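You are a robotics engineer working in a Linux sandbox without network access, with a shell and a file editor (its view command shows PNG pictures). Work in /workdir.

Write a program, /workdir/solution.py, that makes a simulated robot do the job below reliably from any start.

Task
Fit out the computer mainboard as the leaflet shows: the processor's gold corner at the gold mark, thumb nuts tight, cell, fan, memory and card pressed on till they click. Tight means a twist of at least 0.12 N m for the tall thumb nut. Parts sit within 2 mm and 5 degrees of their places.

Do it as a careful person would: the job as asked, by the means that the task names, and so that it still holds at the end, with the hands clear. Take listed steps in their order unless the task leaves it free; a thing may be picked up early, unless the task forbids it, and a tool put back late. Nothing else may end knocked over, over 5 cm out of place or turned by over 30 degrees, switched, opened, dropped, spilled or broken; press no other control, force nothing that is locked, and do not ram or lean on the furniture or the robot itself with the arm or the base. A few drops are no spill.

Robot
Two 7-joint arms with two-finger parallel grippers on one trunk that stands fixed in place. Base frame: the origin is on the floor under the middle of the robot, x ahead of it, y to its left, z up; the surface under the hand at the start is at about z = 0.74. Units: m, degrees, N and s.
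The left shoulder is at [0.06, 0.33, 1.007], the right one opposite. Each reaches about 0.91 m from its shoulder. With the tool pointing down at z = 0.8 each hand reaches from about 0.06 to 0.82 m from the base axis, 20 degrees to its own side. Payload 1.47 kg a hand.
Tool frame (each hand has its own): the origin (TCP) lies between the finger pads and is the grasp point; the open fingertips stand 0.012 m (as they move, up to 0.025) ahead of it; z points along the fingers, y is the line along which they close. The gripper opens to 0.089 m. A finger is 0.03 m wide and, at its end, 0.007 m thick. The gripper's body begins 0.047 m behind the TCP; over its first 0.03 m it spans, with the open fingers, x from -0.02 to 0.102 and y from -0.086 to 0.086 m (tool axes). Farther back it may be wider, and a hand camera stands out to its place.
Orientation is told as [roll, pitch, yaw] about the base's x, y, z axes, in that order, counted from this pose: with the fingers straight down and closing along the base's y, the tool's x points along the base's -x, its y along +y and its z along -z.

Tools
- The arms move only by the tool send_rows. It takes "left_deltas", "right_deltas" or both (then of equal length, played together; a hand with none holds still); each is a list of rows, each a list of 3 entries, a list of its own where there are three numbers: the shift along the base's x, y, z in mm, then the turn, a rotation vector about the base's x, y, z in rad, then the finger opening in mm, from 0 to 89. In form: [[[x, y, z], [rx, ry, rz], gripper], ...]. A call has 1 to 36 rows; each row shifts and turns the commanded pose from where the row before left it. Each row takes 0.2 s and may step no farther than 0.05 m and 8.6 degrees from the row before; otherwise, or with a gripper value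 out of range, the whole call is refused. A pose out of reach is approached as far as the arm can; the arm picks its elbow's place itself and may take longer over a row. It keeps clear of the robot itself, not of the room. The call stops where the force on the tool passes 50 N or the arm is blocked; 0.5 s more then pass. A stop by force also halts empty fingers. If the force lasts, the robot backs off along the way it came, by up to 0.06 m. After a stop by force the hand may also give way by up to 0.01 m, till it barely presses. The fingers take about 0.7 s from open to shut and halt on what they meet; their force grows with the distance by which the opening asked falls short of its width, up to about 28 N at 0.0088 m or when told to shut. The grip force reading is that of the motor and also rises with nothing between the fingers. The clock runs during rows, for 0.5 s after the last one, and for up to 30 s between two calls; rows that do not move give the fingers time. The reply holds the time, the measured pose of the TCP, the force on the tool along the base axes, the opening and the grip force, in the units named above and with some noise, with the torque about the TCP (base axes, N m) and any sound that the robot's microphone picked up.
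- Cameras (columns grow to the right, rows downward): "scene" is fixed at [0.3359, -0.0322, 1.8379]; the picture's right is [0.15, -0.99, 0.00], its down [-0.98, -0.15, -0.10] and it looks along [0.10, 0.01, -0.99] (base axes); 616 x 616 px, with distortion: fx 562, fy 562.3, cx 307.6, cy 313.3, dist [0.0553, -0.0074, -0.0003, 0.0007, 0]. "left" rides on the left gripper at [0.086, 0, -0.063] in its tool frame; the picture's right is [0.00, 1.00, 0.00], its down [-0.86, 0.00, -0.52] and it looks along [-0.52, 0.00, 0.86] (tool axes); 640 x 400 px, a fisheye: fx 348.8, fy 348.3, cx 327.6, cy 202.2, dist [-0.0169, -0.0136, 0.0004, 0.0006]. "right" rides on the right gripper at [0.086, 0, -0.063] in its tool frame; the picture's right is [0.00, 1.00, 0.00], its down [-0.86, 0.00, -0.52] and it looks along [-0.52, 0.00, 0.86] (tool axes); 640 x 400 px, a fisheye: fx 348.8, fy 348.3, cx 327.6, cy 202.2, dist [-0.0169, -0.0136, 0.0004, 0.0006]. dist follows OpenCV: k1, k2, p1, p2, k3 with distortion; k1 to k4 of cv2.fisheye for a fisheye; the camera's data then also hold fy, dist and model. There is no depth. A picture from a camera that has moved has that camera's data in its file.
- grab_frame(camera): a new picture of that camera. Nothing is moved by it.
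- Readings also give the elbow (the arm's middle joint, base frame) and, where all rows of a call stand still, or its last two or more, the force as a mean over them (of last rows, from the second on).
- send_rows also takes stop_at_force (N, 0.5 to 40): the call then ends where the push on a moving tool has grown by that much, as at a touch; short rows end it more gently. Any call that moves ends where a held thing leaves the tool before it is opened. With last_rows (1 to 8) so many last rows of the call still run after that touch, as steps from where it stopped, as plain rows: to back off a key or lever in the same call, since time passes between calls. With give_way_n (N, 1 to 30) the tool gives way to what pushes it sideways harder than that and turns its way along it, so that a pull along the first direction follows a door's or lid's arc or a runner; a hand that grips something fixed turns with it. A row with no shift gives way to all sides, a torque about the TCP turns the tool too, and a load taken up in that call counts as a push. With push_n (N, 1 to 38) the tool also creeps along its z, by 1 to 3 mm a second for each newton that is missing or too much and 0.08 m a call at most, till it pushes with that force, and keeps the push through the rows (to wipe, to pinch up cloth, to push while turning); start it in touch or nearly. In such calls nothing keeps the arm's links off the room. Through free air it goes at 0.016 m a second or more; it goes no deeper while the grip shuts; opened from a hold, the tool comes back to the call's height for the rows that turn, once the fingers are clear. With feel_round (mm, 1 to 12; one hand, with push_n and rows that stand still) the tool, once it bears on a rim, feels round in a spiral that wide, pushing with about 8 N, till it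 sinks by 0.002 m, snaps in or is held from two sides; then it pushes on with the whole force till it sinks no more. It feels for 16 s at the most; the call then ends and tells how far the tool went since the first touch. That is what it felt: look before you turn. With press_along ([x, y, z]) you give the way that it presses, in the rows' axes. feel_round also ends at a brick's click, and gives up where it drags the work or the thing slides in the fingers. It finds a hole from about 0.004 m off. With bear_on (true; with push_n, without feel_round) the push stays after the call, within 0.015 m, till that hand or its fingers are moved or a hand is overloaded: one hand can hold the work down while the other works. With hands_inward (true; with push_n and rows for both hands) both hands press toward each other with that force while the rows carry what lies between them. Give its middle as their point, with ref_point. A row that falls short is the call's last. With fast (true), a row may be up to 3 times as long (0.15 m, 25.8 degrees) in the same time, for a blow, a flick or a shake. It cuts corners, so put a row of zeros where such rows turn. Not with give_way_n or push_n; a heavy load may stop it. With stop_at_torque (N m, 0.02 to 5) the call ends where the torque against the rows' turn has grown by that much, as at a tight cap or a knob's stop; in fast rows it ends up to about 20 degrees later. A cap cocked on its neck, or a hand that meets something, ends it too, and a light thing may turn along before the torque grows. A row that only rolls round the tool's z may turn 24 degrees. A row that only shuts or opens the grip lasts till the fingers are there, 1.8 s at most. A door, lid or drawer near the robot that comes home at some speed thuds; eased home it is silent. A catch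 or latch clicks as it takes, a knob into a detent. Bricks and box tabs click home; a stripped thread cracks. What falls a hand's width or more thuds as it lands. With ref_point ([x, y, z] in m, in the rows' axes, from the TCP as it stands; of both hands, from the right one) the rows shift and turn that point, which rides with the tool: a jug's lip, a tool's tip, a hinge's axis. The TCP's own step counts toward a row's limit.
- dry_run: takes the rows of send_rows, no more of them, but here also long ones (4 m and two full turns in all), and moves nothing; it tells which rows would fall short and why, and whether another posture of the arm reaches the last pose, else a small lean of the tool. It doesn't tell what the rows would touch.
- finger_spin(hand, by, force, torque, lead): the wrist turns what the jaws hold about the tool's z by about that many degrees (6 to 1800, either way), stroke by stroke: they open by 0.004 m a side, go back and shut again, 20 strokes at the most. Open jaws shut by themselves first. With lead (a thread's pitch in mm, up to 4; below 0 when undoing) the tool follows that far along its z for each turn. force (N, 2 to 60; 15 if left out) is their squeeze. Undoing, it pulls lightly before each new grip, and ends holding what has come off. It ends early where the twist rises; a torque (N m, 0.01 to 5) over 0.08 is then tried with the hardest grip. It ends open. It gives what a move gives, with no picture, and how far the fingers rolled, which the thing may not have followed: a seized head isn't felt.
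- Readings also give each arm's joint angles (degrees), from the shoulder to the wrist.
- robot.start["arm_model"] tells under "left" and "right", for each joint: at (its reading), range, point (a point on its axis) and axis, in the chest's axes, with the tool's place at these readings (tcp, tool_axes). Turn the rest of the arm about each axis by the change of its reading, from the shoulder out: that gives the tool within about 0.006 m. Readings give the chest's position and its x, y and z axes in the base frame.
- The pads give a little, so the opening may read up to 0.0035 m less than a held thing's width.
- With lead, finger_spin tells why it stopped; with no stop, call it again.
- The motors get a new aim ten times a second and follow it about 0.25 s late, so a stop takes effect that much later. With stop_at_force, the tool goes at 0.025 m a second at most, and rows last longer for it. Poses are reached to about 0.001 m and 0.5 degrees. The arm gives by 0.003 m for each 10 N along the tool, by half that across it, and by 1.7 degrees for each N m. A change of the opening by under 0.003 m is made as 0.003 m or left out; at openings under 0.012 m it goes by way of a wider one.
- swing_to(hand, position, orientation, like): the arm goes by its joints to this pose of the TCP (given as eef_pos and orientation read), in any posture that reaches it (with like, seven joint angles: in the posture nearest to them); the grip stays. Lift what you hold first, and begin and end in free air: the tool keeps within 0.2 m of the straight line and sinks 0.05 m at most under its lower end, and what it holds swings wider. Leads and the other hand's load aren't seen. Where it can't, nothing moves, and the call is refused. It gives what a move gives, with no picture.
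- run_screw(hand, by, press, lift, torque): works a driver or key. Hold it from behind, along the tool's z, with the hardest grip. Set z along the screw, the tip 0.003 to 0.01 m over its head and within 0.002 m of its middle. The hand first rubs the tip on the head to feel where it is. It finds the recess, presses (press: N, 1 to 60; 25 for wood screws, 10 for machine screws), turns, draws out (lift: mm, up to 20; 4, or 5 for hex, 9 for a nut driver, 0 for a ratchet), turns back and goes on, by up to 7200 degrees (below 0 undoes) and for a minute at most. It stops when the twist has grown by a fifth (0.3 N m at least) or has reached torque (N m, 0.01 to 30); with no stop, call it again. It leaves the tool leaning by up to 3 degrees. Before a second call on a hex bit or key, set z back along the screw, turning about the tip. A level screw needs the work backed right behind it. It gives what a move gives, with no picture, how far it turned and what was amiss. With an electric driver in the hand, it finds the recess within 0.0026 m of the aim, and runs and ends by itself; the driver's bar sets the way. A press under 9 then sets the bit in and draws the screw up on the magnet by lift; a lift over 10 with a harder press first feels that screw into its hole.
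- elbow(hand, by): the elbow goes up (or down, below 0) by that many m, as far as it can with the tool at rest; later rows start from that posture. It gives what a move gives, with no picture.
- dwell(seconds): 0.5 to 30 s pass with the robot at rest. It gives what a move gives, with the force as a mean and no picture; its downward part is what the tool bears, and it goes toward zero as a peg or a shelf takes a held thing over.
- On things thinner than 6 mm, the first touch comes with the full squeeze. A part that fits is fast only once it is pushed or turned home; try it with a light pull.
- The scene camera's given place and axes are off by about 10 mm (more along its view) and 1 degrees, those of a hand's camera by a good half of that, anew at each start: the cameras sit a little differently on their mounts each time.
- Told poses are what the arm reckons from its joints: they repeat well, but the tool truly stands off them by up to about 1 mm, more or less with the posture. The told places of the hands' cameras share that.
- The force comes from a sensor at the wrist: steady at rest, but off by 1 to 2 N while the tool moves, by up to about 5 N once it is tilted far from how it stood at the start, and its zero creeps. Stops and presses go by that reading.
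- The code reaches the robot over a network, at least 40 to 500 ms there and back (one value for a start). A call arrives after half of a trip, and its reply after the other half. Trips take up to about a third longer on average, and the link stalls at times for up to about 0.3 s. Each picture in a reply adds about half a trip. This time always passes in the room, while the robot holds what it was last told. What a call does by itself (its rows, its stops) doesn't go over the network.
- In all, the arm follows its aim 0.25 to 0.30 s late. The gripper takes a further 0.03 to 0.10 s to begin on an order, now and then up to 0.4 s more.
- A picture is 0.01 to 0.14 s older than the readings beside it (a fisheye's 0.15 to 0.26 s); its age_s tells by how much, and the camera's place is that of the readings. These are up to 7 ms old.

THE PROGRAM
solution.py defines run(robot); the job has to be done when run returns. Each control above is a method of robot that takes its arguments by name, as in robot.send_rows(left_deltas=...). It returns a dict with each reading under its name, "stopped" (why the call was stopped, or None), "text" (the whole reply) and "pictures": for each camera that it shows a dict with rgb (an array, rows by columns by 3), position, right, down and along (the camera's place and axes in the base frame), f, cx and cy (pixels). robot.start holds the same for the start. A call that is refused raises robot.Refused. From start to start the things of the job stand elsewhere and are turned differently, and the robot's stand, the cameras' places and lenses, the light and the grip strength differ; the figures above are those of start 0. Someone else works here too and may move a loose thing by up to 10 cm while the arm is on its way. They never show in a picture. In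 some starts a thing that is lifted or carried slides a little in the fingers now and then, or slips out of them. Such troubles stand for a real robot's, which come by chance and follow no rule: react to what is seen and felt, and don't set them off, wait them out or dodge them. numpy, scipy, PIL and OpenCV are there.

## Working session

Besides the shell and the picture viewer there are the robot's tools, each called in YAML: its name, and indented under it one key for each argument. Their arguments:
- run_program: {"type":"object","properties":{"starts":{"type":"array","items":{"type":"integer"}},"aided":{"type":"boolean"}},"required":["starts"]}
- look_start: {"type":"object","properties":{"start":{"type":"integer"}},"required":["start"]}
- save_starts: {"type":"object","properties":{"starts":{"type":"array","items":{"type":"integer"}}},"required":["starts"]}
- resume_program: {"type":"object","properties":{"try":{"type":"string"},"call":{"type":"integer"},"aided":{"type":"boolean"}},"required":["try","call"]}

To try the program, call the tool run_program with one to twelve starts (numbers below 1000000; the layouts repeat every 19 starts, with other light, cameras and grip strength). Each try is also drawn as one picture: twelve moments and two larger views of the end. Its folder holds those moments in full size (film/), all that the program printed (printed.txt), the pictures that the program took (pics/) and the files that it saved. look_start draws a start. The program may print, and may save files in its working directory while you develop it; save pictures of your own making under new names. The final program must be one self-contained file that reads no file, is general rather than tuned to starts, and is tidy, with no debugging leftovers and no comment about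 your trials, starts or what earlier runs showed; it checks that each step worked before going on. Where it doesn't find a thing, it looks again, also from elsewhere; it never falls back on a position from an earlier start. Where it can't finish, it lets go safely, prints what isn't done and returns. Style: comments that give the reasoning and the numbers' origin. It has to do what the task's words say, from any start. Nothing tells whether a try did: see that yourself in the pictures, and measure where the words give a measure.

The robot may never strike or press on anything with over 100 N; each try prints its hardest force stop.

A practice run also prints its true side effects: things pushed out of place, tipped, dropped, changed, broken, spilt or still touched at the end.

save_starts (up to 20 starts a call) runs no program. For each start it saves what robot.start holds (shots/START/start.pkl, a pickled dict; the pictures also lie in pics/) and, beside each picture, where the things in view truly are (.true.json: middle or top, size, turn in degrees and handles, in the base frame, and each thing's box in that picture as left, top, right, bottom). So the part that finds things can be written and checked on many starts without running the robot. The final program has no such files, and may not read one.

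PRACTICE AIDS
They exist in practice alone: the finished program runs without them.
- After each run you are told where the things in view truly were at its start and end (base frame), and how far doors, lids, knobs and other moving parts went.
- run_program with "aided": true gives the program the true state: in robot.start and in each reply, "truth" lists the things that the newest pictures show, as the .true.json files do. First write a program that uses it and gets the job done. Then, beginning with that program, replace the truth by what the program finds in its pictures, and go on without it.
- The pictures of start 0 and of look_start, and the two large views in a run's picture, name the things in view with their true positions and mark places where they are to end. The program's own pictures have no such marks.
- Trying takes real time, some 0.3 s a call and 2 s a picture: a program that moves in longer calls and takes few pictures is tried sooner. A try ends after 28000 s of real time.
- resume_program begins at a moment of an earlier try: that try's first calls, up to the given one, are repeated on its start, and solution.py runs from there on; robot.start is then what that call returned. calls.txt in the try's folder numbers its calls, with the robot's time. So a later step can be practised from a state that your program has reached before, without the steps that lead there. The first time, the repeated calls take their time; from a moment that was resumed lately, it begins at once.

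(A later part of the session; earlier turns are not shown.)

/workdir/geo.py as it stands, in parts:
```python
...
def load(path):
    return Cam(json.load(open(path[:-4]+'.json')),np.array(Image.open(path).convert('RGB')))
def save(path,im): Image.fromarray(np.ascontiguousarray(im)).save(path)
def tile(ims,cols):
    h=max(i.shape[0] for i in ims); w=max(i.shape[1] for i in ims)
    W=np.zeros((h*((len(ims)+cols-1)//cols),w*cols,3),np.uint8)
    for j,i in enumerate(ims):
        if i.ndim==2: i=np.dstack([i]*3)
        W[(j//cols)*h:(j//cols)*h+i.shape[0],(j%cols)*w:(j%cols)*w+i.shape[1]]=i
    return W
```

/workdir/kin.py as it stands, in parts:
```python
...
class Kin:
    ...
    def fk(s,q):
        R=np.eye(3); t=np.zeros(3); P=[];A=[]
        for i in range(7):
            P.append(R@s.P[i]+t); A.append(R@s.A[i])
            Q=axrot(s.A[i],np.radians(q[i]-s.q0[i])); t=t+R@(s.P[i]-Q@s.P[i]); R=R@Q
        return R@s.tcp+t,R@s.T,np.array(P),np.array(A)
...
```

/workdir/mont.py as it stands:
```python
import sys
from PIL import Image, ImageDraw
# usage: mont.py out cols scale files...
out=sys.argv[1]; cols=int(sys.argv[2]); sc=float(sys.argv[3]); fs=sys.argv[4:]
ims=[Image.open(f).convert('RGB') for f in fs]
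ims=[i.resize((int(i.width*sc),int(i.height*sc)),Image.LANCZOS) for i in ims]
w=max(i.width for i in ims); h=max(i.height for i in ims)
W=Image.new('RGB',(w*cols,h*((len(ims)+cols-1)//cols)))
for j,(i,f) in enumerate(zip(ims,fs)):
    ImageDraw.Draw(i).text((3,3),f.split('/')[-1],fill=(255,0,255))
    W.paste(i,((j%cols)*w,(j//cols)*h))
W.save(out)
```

run_program:
  starts: [0]

```text
start 0: the program ran to its end; ended at 39 s after 25 calls; force stops 0; side effects: none; picture: runs/004_start0/film.png
truly, at the start (base frame, m): computer mainboard middle [0.629, 0.021, 0.761], turned -88.0 degrees; processor middle [0.56, 0.205, 0.753], turned -90.0 degrees; finned heat sink middle [0.524, -0.182, 0.759], turned 176.0 degrees; nylon spacer middle [0.718, 0.228, 0.75], turned -31.0 degrees; nylon spacer middle [0.618, 0.328, 0.75], turned 126.0 degrees; nylon spacer middle [0.388, 0.355, 0.746], turned 30.0 degrees; nylon spacer middle [0.423, 0.043, 0.746], turned 33.0 degrees; coin cell middle [0.56, 0.29, 0.753], turned -90.0 degrees; tall thumb nut middle [0.711, 0.417, 0.747], turned -5.0 degrees; tall thumb nut middle [0.666, 0.306, 0.752], turned -138.0 degrees; tall thumb nut middle [0.664, 0.257, 0.752], turned -75.0 degrees; tall thumb nut middle [0.77, 0.211, 0.747], turned -8.0 degrees; square fan middle [0.394, -0.282, 0.747], turned 132.0 degrees; memory stick middle [0.679, -0.189, 0.761], turned -83.0 degrees; memory stick middle [0.684, -0.231, 0.761], turned -83.0 degrees; network card middle [0.636, -0.314, 0.752], turned -105.0 degrees
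truly, at the end (base frame, m): computer mainboard middle [0.629, 0.021, 0.761], turned -88.0 degrees; processor middle [0.56, 0.205, 0.753], turned -90.0 degrees; finned heat sink middle [0.524, -0.182, 0.759], turned 176.0 degrees; nylon spacer middle [0.718, 0.228, 0.75], turned -31.0 degrees; nylon spacer middle [0.618, 0.328, 0.75], turned 126.0 degrees; nylon spacer middle [0.388, 0.355, 0.746], turned 30.0 degrees; nylon spacer middle [0.423, 0.043, 0.746], turned 33.0 degrees; coin cell middle [0.56, 0.29, 0.753], turned -90.0 degrees; tall thumb nut middle [0.711, 0.417, 0.747], turned -5.0 degrees; tall thumb nut middle [0.666, 0.306, 0.752], turned -138.0 degrees; tall thumb nut middle [0.664, 0.257, 0.752], turned -75.0 degrees; tall thumb nut middle [0.77, 0.211, 0.747], turned -8.0 degrees; square fan middle [0.394, -0.282, 0.747], turned 132.0 degrees; memory stick middle [0.679, -0.189, 0.761], turned -83.0 degrees; memory stick middle [0.684, -0.231, 0.761], turned -83.0 degrees; network card middle [0.636, -0.314, 0.752], turned -105.0 degrees
 1.2139]
right go [ 0.6 -0.3  0.9] [0. 0. 0.] 88.8 -> [ 0.5995 -0.3006  0.8995] [0.0, 0.1, 0.0] F [0.3, -0.3, -0.1] open 0.0888 0.1 stop None pics [] 0.7s
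   q [131.8, -30.4, -119.7, 105.0, -29.7, 62.3, -156.8] elbow [0.2078, -0.4269, 1.247]
right go [ 0.66 -0.31  0.84] [0. 0. 0.] 88.8 -> [ 0.6601 -0.3102  0.8393] [0.0, 0.1, 0.1] F [-0.1, 0.0, -0.3] open 0.0888 0.0 stop None pics [] 0.7s
   q [143.7, -44.8, -129.6, 91.4, -37.8, 62.3, -155.9] elbow [0.269, -0.4339, 1.1911]
right go [ 0.66 -0.31  0.84] [ 0.  0. 90.] 88.8 -> [ 0.6605 -0.3107  0.8402] [0.0, -0.3, 35.3] F [-0.1, 0.3, 0.0] open 0.0888 0.1 stop None pics [] 1.1s
   q [131.7, -89.7, -78.6, 88.0, -90.1, 101.1, -175.6] elbow [0.2929, -0.5152, 1.019]
right go [ 0.66 -0.31  0.84] [  0.   0. 180.] 88.8 -> [ 0.6604 -0.3102  0.8401] [0.0, -0.2, 35.4] F [0.1, -0.2, -0.1] open 0.0888 0.1 stop None pics [] 0.7s
   q [131.7, -89.6, -78.7, 88.0, -90.1, 101.1, -175.6] elbow [0.293, -0.5142, 1.0189]
right go [ 0.66 -0.31  0.84] [ 0.  0. 90.] 88.8 -> [ 0.6599 -0.31    0.8401] [-0.2, -0.3, -54.8] F [0.0, -0.3, -0.4] open 0.0888 0.0 stop None pics [] 1.6s
   q [131.8, -88.7, -79.5, 87.9, -89.3, 100.7, -85.3] elbow [0.294, -0.514, 1.0231]
right go [ 0.66 -0.31  0.84] [0. 0. 0.] 88.8 -> [ 0.6597 -0.3102  0.8397] [0.1, -0.1, -144.8] F [0.0, -0.3, -0.2] open 0.0888 0.2 stop None pics [] 1.5s
   q [131.9, -89.5, -78.7, 87.9, -90.0, 101.4, 4.6] elbow [0.2939, -0.5141, 1.02]
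right go [ 0.7  -0.21  0.84] [0. 0. 0.] 88.8 -> [ 0.6994 -0.2114  0.8396] [0.0, 0.0, -144.9] F [0.1, -0.2, 0.1] open 0.0888 0.1 stop None pics [] 1.0s
   q [150.4, -87.6, -80.3, 71.3, -90.8, 100.0, 6.7] elbow [0.3399, -0.429, 1.028]
right go [ 0.55 -0.18  0.83] [0. 0. 0.] 88.8 -> [ 0.5504 -0.1805  0.8298] [0.0, -0.1, -144.9] F [0.0, -0.3, -0.7] open 0.0888 0.0 stop None pics [] 1.2s
   q [132.4, -92.1, -78.7, 110.7, -87.9, 101.4, 28.0] elbow [0.296, -0.512, 1.007]
right go [ 0.55 -0.18  0.83] [ 0.  0. 90.] 88.8 -> [ 0.5493 -0.1804  0.8295] [0.0, 0.0, -54.9] F [0.0, -0.2, -0.1] open 0.0888 0.1 stop None pics [] 1.9s
   q [132.2, -92.7, -78.3, 111.1, -88.3, 101.8, -61.9] elbow [0.2949, -0.512, 1.004]
right go [ 0.42 -0.28  0.82] [0. 0. 0.] 88.8 -> [ 0.5145 -0.1819  0.8245] [-0.1, -0.3, -75.0] F [0.0, -0.4, 0.2] open 0.0888 0.1 stop stopped in row 5 (right hand): the arm was blocked (upper arm on something outside); the commanded pose is now the measured one pics [] 1.2s
   q [128.3, -93.3, -78.8, 118.6, -87.6, 101.8, -38.2] elbow [0.2821, -0.528, 1.0]
```

```bash
cd /workdir; head -90 runs/004_start0/printed.txt | cut -c1-300; P=runs/004_start0/pics; ls $P;  python mont.py v/a.png 2 1.5 $(ls $P/*right.png | tail -n +2 | sed -n '1,2p;6,9p')
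```

```text
every row is in reach
dict_keys(['stopped', 'text', 'every row is in reach', 'pictures'])
right hand would fall short: row 1 (row 1: joint 1 at its end (1 is at the shoulder); short by 0.073 m and 0.0 degrees; no clear posture reaches the last pose from here; it does with the tool turned by [0.0, -30.0, 0.0] degrees about the base axes)
clock: 2.4
left_eef_pos: [0.4264, 0.1798, 1.0766]
left_orientation: [0.0, 0.0, 0.1]
left_ft_force: [0.1, 0.0, 0.3]
left_wrist_torque: [-0.01, 0.01, 0.0]
left_opening: 0.0888
left_finger_force: 0.1
left_joint angles: [68.4, -21.3, -37.9, 115.1, -13.0, 82.3, -145.7]
left_elbow: [0.0649, 0.405, 1.295]
right_eef_pos: [0.541, -0.2848, 0.9876]
right_orientation: [0.0, 0.0, 0.1]
right_ft_force: [0.1, 0.3, 0.1]
right_wrist_torque: [-0.03, 0.02, -0.01]
right_opening: 0.0888
right_finger_force: 0.1
right_joint angles: [109.5, -8.6, -100.6, 111.2, -9.2, 67.4, -167.7]
right_elbow: [0.127, -0.3631, 1.2949]
right hand out of reach, approached as far as the arm can: row 1
chest position: [0.0002, 0.0002, 1.0071]
chest axes: [[1.0, 0.0, 0.0], [0.0, 1.0, 0.0], [0.0, 0.0, 1.0]]
   q [109.4, -8.7, -100.5, 111.3, -9.2, 67.4, -167.7] elbow [0.127, -0.3631, 1.2949]
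   q [109.4, -8.7, -100.5, 111.3, -9.2, 67.4, -167.7] elbow [0.127, -0.3631, 1.2949]
left go [0.35 0.4  0.95] [0.  0.  0.1] 88.8 -> [0.3497 0.3993 0.9497] [-0.1, 0.0, 0.1] F [-0.2, 0.1, -0.1] open 0.0888 0.0 stop None pics [] 1.3s
   q [44.7, -52.5, -47.5, 147.5, -36.8, 77.0, -159.3] elbow [-0.063, 0.5058, 1.2139]
right go [ 0.6 -0.3  0.9] [0. 0. 0.] 88.8 -> [ 0.5995 -0.3006  0.8995] [0.0, 0.1, 0.0] F [0.3, -0.3, -0.1] open 0.0888 0.1 stop None pics [] 0.7s
   q [131.8, -30.4, -119.7, 105.0, -29.7, 62.3, -156.8] elbow [0.2078, -0.4269, 1.247]
right go [ 0.66 -0.31  0.84] [0. 0. 0.] 88.8 -> [ 0.6601 -0.3102  0.8393] [0.0, 0.1, 0.1] F [-0.1, 0.0, -0.3] open 0.0888 0.0 stop None pics [] 0.7s
   q [143.7, -44.8, -129.6, 91.4, -37.8, 62.3, -155.9] elbow [0.269, -0.4339, 1.1911]
right go [ 0.66 -0.31  0.84] [ 0.  0. 90.] 88.8 -> [ 0.6605 -0.3107  0.8402] [0.0, -0.3, 35.3] F [-0.1, 0.3, 0.0] open 0.0888 0.1 stop None pics [] 1.1s
   q [131.7, -89.7, -78.6, 88.0, -90.1, 101.1, -175.6] elbow [0.2929, -0.5152, 1.019]
right go [ 0.66 -0.31  0.84] [  0.   0. 180.] 88.8 -> [ 0.6604 -0.3102  0.8401] [0.0, -0.2, 35.4] F [0.1, -0.2, -0.1] open 0.0888 0.1 stop None pics [] 0.7s
   q [131.7, -89.6, -78.7, 88.0, -90.1, 101.1, -175.6] elbow [0.293, -0.5142, 1.0189]
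right go [ 0.66 -0.31  0.84] [ 0.  0. 90.] 88.8 -> [ 0.6599 -0.31    0.8401] [-0.2, -0.3, -54.8] F [0.0, -0.3, -0.4] open 0.0888 0.0 stop None pics [] 1.6s
   q [131.8, -88.7, -79.5, 87.9, -89.3, 100.7, -85.3] elbow [0.294, -0.514, 1.0231]
right go [ 0.66 -0.31  0.84] [0. 0. 0.] 88.8 -> [ 0.6597 -0.3102  0.8397] [0.1, -0.1, -144.8] F [0.0, -0.3, -0.2] open 0.0888 0.2 stop None pics [] 1.5s
   q [131.9, -89.5, -78.7, 87.9, -90.0, 101.4, 4.6] elbow [0.2939, -0.5141, 1.02]
right go [ 0.7  -0.21  0.84] [0. 0. 0.] 88.8 -> [ 0.6994 -0.2114  0.8396] [0.0, 0.0, -144.9] F [0.1, -0.2, 0.1] open 0.0888 0.1 stop None pics [] 1.0s
   q [150.4, -87.6, -80.3, 71.3, -90.8, 100.0, 6.7] elbow [0.3399, -0.429, 1.028]
right go [ 0.55 -0.18  0.83] [0. 0. 0.] 88.8 -> [ 0.5504 -0.1805  0.8298] [0.0, -0.1, -144.9] F [0.0, -0.3, -0.7] open 0.0888 0.0 stop None pics [] 1.2s
   q [132.4, -92.1, -78.7, 110.7, -87.9, 101.4, 28.0] elbow [0.296, -0.512, 1.007]
right go [ 0.55 -0.18  0.83] [ 0.  0. 90.] 88.8 -> [ 0.5493 -0.1804  0.8295] [0.0, 0.0, -54.9] F [0.0, -0.2, -0.1] open 0.0888 0.1 stop None pics [] 1.9s
   q [132.2, -92.7, -78.3, 111.1, -88.3, 101.8, -61.9] elbow [0.2949, -0.512, 1.004]
right go [ 0.42 -0.28  0.82] [0. 0. 0.] 88.8 -> [ 0.5145 -0.1819  0.8245] [-0.1, -0.3, -75.0] F [0.0, -0.4, 0.2] open 0.0888 0.1 stop stopped in row 5 (right hand): the arm was blocked (upper arm on something outside); the commanded pose is now the measured one pics [] 1.2s
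   q [128.3, -93.3, -78.8, 118.6, -87.6, 101.8, -38.2] elbow [0.2821, -0.528, 1.0]
000_left.json
000_left.png
000_right.json
000_right.png
000_scene.json
000_scene.png
009_right.json
009_right.png
012_right.json
012_right.png
014_right.json
014_right.png
016_right.json
016_right.png
019_right.json
019_right.png
022_right.json
022_right.png
024_right.json
024_right.png
027_right.json
027_right.png
029_right.json
029_right.png
```

View /workdir/v/a.png

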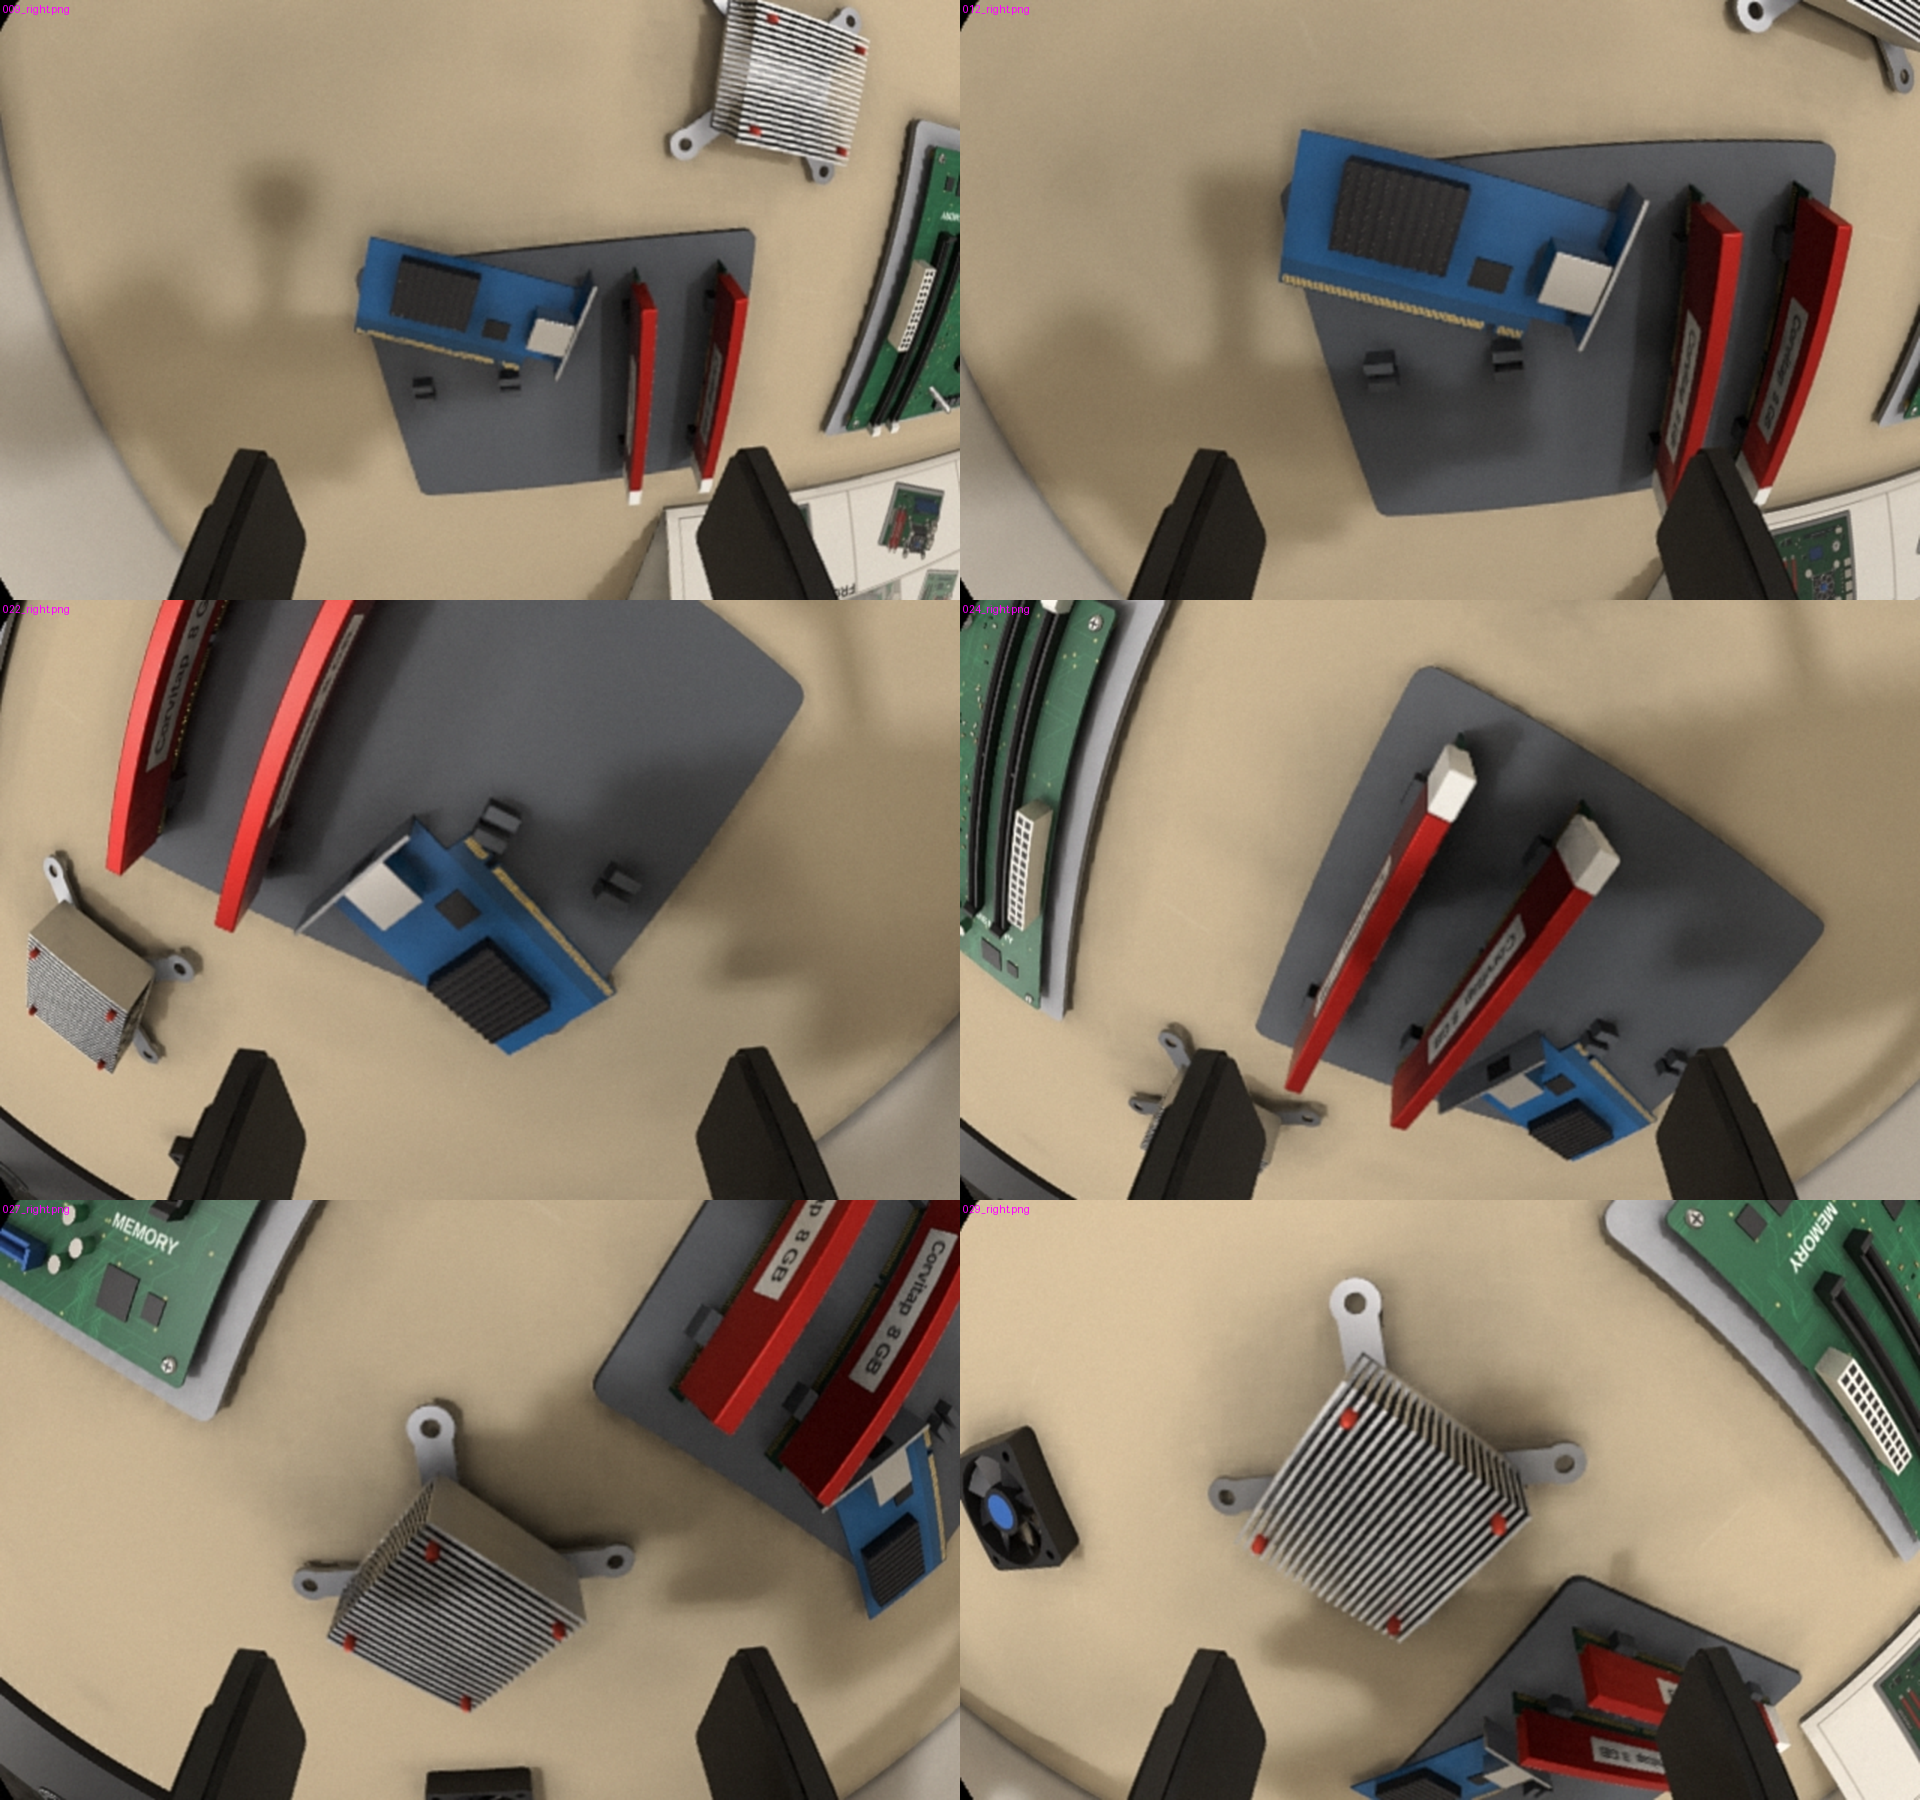

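```bash
cd /workdir; cat > base.py <<'EOF'
import numpy as np, time, pickle, os
from scipy.spatial.transform import Rotation as Rot
from kin import *
R0=np.diag([-1.,1.,-1.])
def rot(rpy): return Rot.from_euler('xyz',rpy,degrees=True).as_matrix()@R0
def rpy(R): return Rot.from_matrix(R@R0).as_euler('xyz',degrees=True)
def tool(yaw,tilt=0,side=0):
    # tilt>0: camera side goes up
    return rot([0,0,yaw])@Rot.from_euler('y',tilt,degrees=True).as_matrix()@Rot.from_euler('x',side,degrees=True).as_matrix()
def solve(k,p,R,q3=0,sgn=1):
    best=None
    az=np.degrees(np.arctan2(*(p-k.P[0])[1::-1]))*k.A[0][2]
    for q7 in (-120,0,120):
        q=np.array([az,20,q3,90,0,70,q7],float); idx=[0,1,3,4,5,6]
        for _ in range(40):
            tp,tR,P,A=k.fk(q)
            e=np.r_[p-tp,0.3*Rot.from_matrix(R@tR.T).as_rotvec()]
            if np.linalg.norm(e)<1e-5: break
            J=np.vstack([np.cross(A,tp-P).T,0.3*A.T])[:,idx]
            dq=np.linalg.solve(J.T@J+1e-4*np.eye(6),J.T@e); dq*=min(1,0.4/np.abs(dq).max())
            q[idx]+=np.degrees(dq)
        q=(q+180)%360-180
        if np.linalg.norm(e)<1e-3 and np.all(q>k.rng[:,0]+2) and np.all(q<k.rng[:,1]-2):
            if best is None or abs(q[4])<abs(best[4]): best=q
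    return best
class Arm:
    def __init__(s,robot,name):
        s.r=robot; s.n=name; s.last=robot.start
        s.k=Kin(robot.start if 'arm_model' in robot.start else pickle.load(open('/workdir/shots/0/start.pkl','rb')),name)
        s.p=np.array(robot.start[name+'_eef_pos']); s.R=rot(robot.start[name+'_orientation']); s.g=robot.start[name+'_opening']*1000
        s.g=min(s.g,89); s.log=[]
    def rows(s,p,R,g,step=0.045,ang=8.0,minrows=1):
        d=np.array(p)-s.p; rv=Rot.from_matrix(R@s.R.T).as_rotvec()
        n=max(minrows,int(np.ceil(max(np.linalg.norm(d)/step,np.degrees(np.linalg.norm(rv))/ang))))
        return [[list(d/n*1000),list(rv/n),g] for _ in range(n)]
    def show(s,tag,r):
        s.last=r; n=s.n
        s.mp=np.array(r[n+'_eef_pos']); s.mR=rot(r[n+'_orientation'])
        extra=[l for l in r['text'].split('\n') if not l.startswith(('left_','right_','chest','clock','stops so','left joints','right joints'))]
        print(f"t={r['clock']}",n,tag,'->',s.mp,r[n+'_orientation'],'F',r[n+'_ft_force'],'T',r[n+'_wrist_torque'],'open',r[n+'_opening'],r[n+'_finger_force'],'q',r[n+'_joint angles'],extra)
    def go(s,p=None,R=None,g=None,step=0.045,ang=8.0,hold=0,**kw):
        p=s.p if p is None else np.array(p,float); R=s.R if R is None else R; g=s.g if g is None else g
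        rows=s.rows(p,R,g,step,ang)+[[[0,0,0],[0,0,0],g]]*hold
        for i in range(0,len(rows),36):
            r=s.r.send_rows(**{s.n+'_deltas':rows[i:i+36]},**kw)
            if r['stopped']: break
        s.g=g; s.p=p; s.R=R
        s.show(f'go {np.round(p,4)} {np.round(rpy(R),1)} {g} {kw}',r)
        if r['stopped'] or kw: s.p=s.mp; s.R=s.mR
        return r
    def swing(s,p,R,q3=0):
        p=np.array(p,float); q=solve(s.k,p,R,q3)
        if q is None: print('no ik',p,rpy(R)); return None
        r=s.r.swing_to(hand=s.n,position=list(p),orientation=list(rpy(R)),like=list(q))
        s.p=p; s.R=R
        s.show(f'swing {np.round(p,4)} {np.round(rpy(R),1)} like {np.round(q,1)}',r)
        return r
    def pic(s,tag=''):
        r=s.r.grab_frame(camera=s.n); d=r['pictures'][s.n]
        s.log.append(dict(tag=tag,pic=d,p=s.mp,R=s.mR,open=s.last[s.n+'_opening'],q=s.last[s.n+'_joint angles'],truth=r.get('truth')))
        pickle.dump(s.log,open(s.n+'.pkl','wb'))
        return d
EOF
cat > solution.py <<'EOF'
import sys,os
sys.path.insert(0,'/workdir')
from base import *
def run(robot):
    L=Arm(robot,'left'); R=Arm(robot,'right')
    print(np.round(tool(0,20),2))
    R.swing([0.35,-0.25,1.0],tool(-90))
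    c=np.array([0.629,0.021])
    def view(A,c,yaw,z,tilt=0,off=0.02):
        Rm=tool(yaw,tilt); p=np.r_[c,z]-Rm[:,0]*[1,1,0]*off
        if A.swing(p,Rm) is None: return
        A.r.dwell(seconds=0.5); A.go(); A.pic()
    for yaw in [10,60,100,150,190,230,270]:
        view(L,c+[-0.02,0],yaw,0.90)
    for yaw in [10,100,190,270]:
        view(L,c+[-0.04,0],yaw,0.83)
    for yaw in [10,100,270]:
        view(L,c+[0.04,0],yaw,0.83)
    for g in [60,40,20,10,0,89]:
        L.go(g=g,hold=5); L.pic('g')
    L.go(L.p+[0,0,0.1])
    for yaw in [10,100,270]:
        view(L,[0.56,0.25],yaw,0.81)
    for yaw in [30,100,270]:
        view(L,[0.67,0.28],yaw,0.81)
    L.go(L.p+[0,0,0.1])
    L.swing([0.35,0.4,1.0],tool(90))
    for yaw in [-10,-90,180,90]:
        view(R,c+[-0.02,0],yaw,0.90)
    for cc,z in [([0.636,-0.314],0.82),([0.68,-0.21],0.83),([0.524,-0.182],0.83),([0.394,-0.282],0.81)]:
        for yaw in [-30,-90,90]:
            R.go(R.p*[1,1,0]+[0,0,0.88])
            view(R,np.array(cc),yaw,z)
EOF
```

```text
(no output)
```

run_program:
  starts: [0]
  aided: true

```text
start 0: the program ran to its end; ended at 295 s after 172 calls; force stops 0; side effects: none; picture: runs/005_start0/film.png
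truly, at the start (base frame, m): computer mainboard middle [0.629, 0.021, 0.761], turned -88.0 degrees; processor middle [0.56, 0.205, 0.753], turned -90.0 degrees; finned heat sink middle [0.524, -0.182, 0.759], turned 176.0 degrees; nylon spacer middle [0.718, 0.228, 0.75], turned -31.0 degrees; nylon spacer middle [0.618, 0.328, 0.75], turned 126.0 degrees; nylon spacer middle [0.388, 0.355, 0.746], turned 30.0 degrees; nylon spacer middle [0.423, 0.043, 0.746], turned 33.0 degrees; coin cell middle [0.56, 0.29, 0.753], turned -90.0 degrees; tall thumb nut middle [0.711, 0.417, 0.747], turned -5.0 degrees; tall thumb nut middle [0.666, 0.306, 0.752], turned -138.0 degrees; tall thumb nut middle [0.664, 0.257, 0.752], turned -75.0 degrees; tall thumb nut middle [0.77, 0.211, 0.747], turned -8.0 degrees; square fan middle [0.394, -0.282, 0.747], turned 132.0 degrees; memory stick middle [0.679, -0.189, 0.761], turned -83.0 degrees; memory stick middle [0.684, -0.231, 0.761], turned -83.0 degrees; network card middle [0.636, -0.314, 0.752], turned -105.0 degrees
truly, at the end (base frame, m): computer mainboard middle [0.629, 0.021, 0.761], turned -88.0 degrees; processor middle [0.56, 0.205, 0.753], turned -90.0 degrees; finned heat sink middle [0.524, -0.182, 0.759], turned 176.0 degrees; nylon spacer middle [0.718, 0.228, 0.75], turned -31.0 degrees; nylon spacer middle [0.618, 0.328, 0.75], turned 126.0 degrees; nylon spacer middle [0.388, 0.355, 0.746], turned 30.0 degrees; nylon spacer middle [0.423, 0.043, 0.746], turned 33.0 degrees; coin cell middle [0.56, 0.29, 0.753], turned -90.0 degrees; tall thumb nut middle [0.711, 0.417, 0.747], turned -5.0 degrees; tall thumb nut middle [0.666, 0.306, 0.752], turned -138.0 degrees; tall thumb nut middle [0.664, 0.257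, 0.752], turned -75.0 degrees; tall thumb nut middle [0.77, 0.211, 0.747], turned -8.0 degrees; square fan middle [0.394, -0.282, 0.747], turned 132.0 degrees; memory stick middle [0.679, -0.189, 0.761], turned -83.0 degrees; memory stick middle [0.684, -0.231, 0.761], turned -83.0 degrees; network card middle [0.636, -0.314, 0.752], turned -105.0 degrees
9  15.3   0.  122.   -0.   42.7 109.9] -> [ 0.5243 -0.162   0.8296] [0.1, -0.1, 89.9] F [0.6, 0.1, -0.3] T [-0.01, 0.09, 0.01] open 0.0888 0.2 q [22.9, 15.5, -3.1, 121.8, 1.4, 42.9, 109.0] []
t=267.0 right go [ 0.524 -0.162  0.83 ] [ 0.  0. 90.] 88.8 {} -> [ 0.5242 -0.1617  0.8299] [0.1, -0.1, 90.0] F [0.6, -0.1, 0.0] T [0.01, 0.08, 0.01] open 0.0888 0.0 q [22.9, 15.4, -3.1, 121.8, 1.4, 42.9, 108.9] []
t=269.0 right go [ 0.524 -0.162  0.88 ] [ 0.  0. 90.] 88.8 {} -> [ 0.5234 -0.1616  0.8796] [0.1, -0.1, 90.0] F [0.5, 0.2, -0.3] T [-0.03, 0.09, 0.0] open 0.0888 0.1 q [23.0, 10.4, -3.2, 119.4, 0.9, 50.3, 109.3] []
t=275.1 right swing [ 0.4113 -0.292   0.81  ] [  0.   0. -30.] like [   6.1   -4.9    0.   152.3   -0.    32.6 -143.8] -> [ 0.411  -0.2922  0.8105] [0.0, 0.1, -29.9] F [0.6, -0.1, -0.5] T [0.02, 0.09, 0.0] open 0.0888 0.1 q [9.2, -5.0, -3.2, 152.2, -0.3, 32.8, -143.8] []
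t=277.7 right go [ 0.4113 -0.292   0.81  ] [  0.   0. -30.] 88.8 {} -> [ 0.4112 -0.2922  0.8106] [0.0, 0.1, -30.0] F [0.5, 0.1, -0.3] T [0.0, 0.08, 0.0] open 0.0888 0.0 q [9.2, -4.9, -3.2, 152.2, -0.3, 32.8, -143.8] []
t=279.7 right go [ 0.4113 -0.292   0.88  ] [  0.   0. -30.] 88.8 {} -> [ 0.4114 -0.2921  0.88  ] [0.1, 0.0, -30.0] F [0.2, 0.2, -0.3] T [-0.03, 0.03, 0.0] open 0.0888 0.0 q [9.2, -15.3, -3.1, 148.2, -1.0, 47.0, -143.2] []
t=282.1 right swing [ 0.394 -0.302  0.81 ] [  0.   0. -90.] like [  4.7  -8.3   0.  155.9  -0.   32.4 -85.2] -> [ 0.3939 -0.3026  0.8096] [-0.2, 0.0, -90.0] F [0.0, -0.3, -0.4] T [0.02, 0.01, 0.0] open 0.0888 0.0 q [2.3, -8.0, 2.5, 155.6, 0.6, 32.6, -85.8] []
t=284.7 right go [ 0.394 -0.302  0.81 ] [  0.   0. -90.] 88.8 {} -> [ 0.3938 -0.3025  0.8095] [-0.2, 0.0, -89.8] F [0.4, 0.3, -0.7] T [-0.05, 0.07, 0.01] open 0.0888 0.1 q [2.4, -8.0, 2.4, 155.6, 0.7, 32.6, -86.0] []
t=286.6 right go [ 0.394 -0.302  0.88 ] [  0.   0. -90.] 88.8 {} -> [ 0.3933 -0.3024  0.8805] [-0.1, 0.0, -89.8] F [0.4, 0.4, -0.7] T [-0.05, 0.07, 0.01] open 0.0888 0.0 q [5.3, -19.1, -0.6, 151.5, -0.3, 47.6, -85.3] []
t=291.4 right swing [ 0.394 -0.262  0.81 ] [ 0.  0. 90.] like [ 11.5  -7.2   0.  154.8  -0.   32.4 101.5] -> [ 0.3939 -0.262   0.8095] [-0.1, -0.1, 89.9] F [0.2, 0.1, -0.2] T [-0.01, 0.04, 0.0] open 0.0888 0.0 q [7.3, -7.1, 4.3, 154.8, 1.1, 32.3, 100.8] []
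t=293.9 right go [ 0.394 -0.262  0.81 ] [ 0.  0. 90.] 88.8 {} -> [ 0.3939 -0.262   0.8096] [-0.1, -0.1, 90.0] F [0.3, 0.3, -0.4] T [-0.04, 0.05, 0.0] open 0.0888 0.2 q [7.3, -7.1, 4.3, 154.8, 1.1, 32.3, 100.7] []
```

```bash
cd /workdir; sed -i 's/print(f"t={r/log(f"t={r/; s/^R0=np.diag/def log(*a):\n    with open("log.txt","a") as f: print(*a,file=f)\nR0=np.diag/' base.py; head -3 runs/005_start0/printed.txt; grep -c . runs/005_start0/printed.txt; grep "no ik" runs/005_start0/printed.txt; grep -v "\[\]$" runs/005_start0/printed.txt | cut -c1-400 | tail -n +4; python -c "
from geo import *
L=pickle.load(open('runs/005_start0/left.pkl','rb')); R=pickle.load(open('runs/005_start0/right.pkl','rb'))
print(len(L),len(R))
ims=[]
for i,l in enumerate(L[:20]):
    im=l['pic']['rgb'].copy(); cv2.putText(im,str(i),(10,20),0,0.7,(255,0,255),2); ims.append(cv2.resize(im,None,fx=0.75,fy=0.75,interpolation=cv2.INTER_AREA))
save('v/a.png',tile(ims,4))
print([l['open'] for l in L])
"
```

```text
[[-0.94  0.   -0.34]
 [ 0.    1.    0.  ]
 [ 0.34  0.   -0.94]]
97
26 16
[0.0888, 0.0888, 0.0888, 0.0888, 0.0888, 0.0888, 0.0888, 0.0888, 0.0888, 0.0888, 0.0888, 0.0888, 0.0888, 0.0888, 0.06, 0.0399, 0.0201, 0.0099, 0.0, 0.0888, 0.0888, 0.0888, 0.0888, 0.0888, 0.0888, 0.0888]
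```

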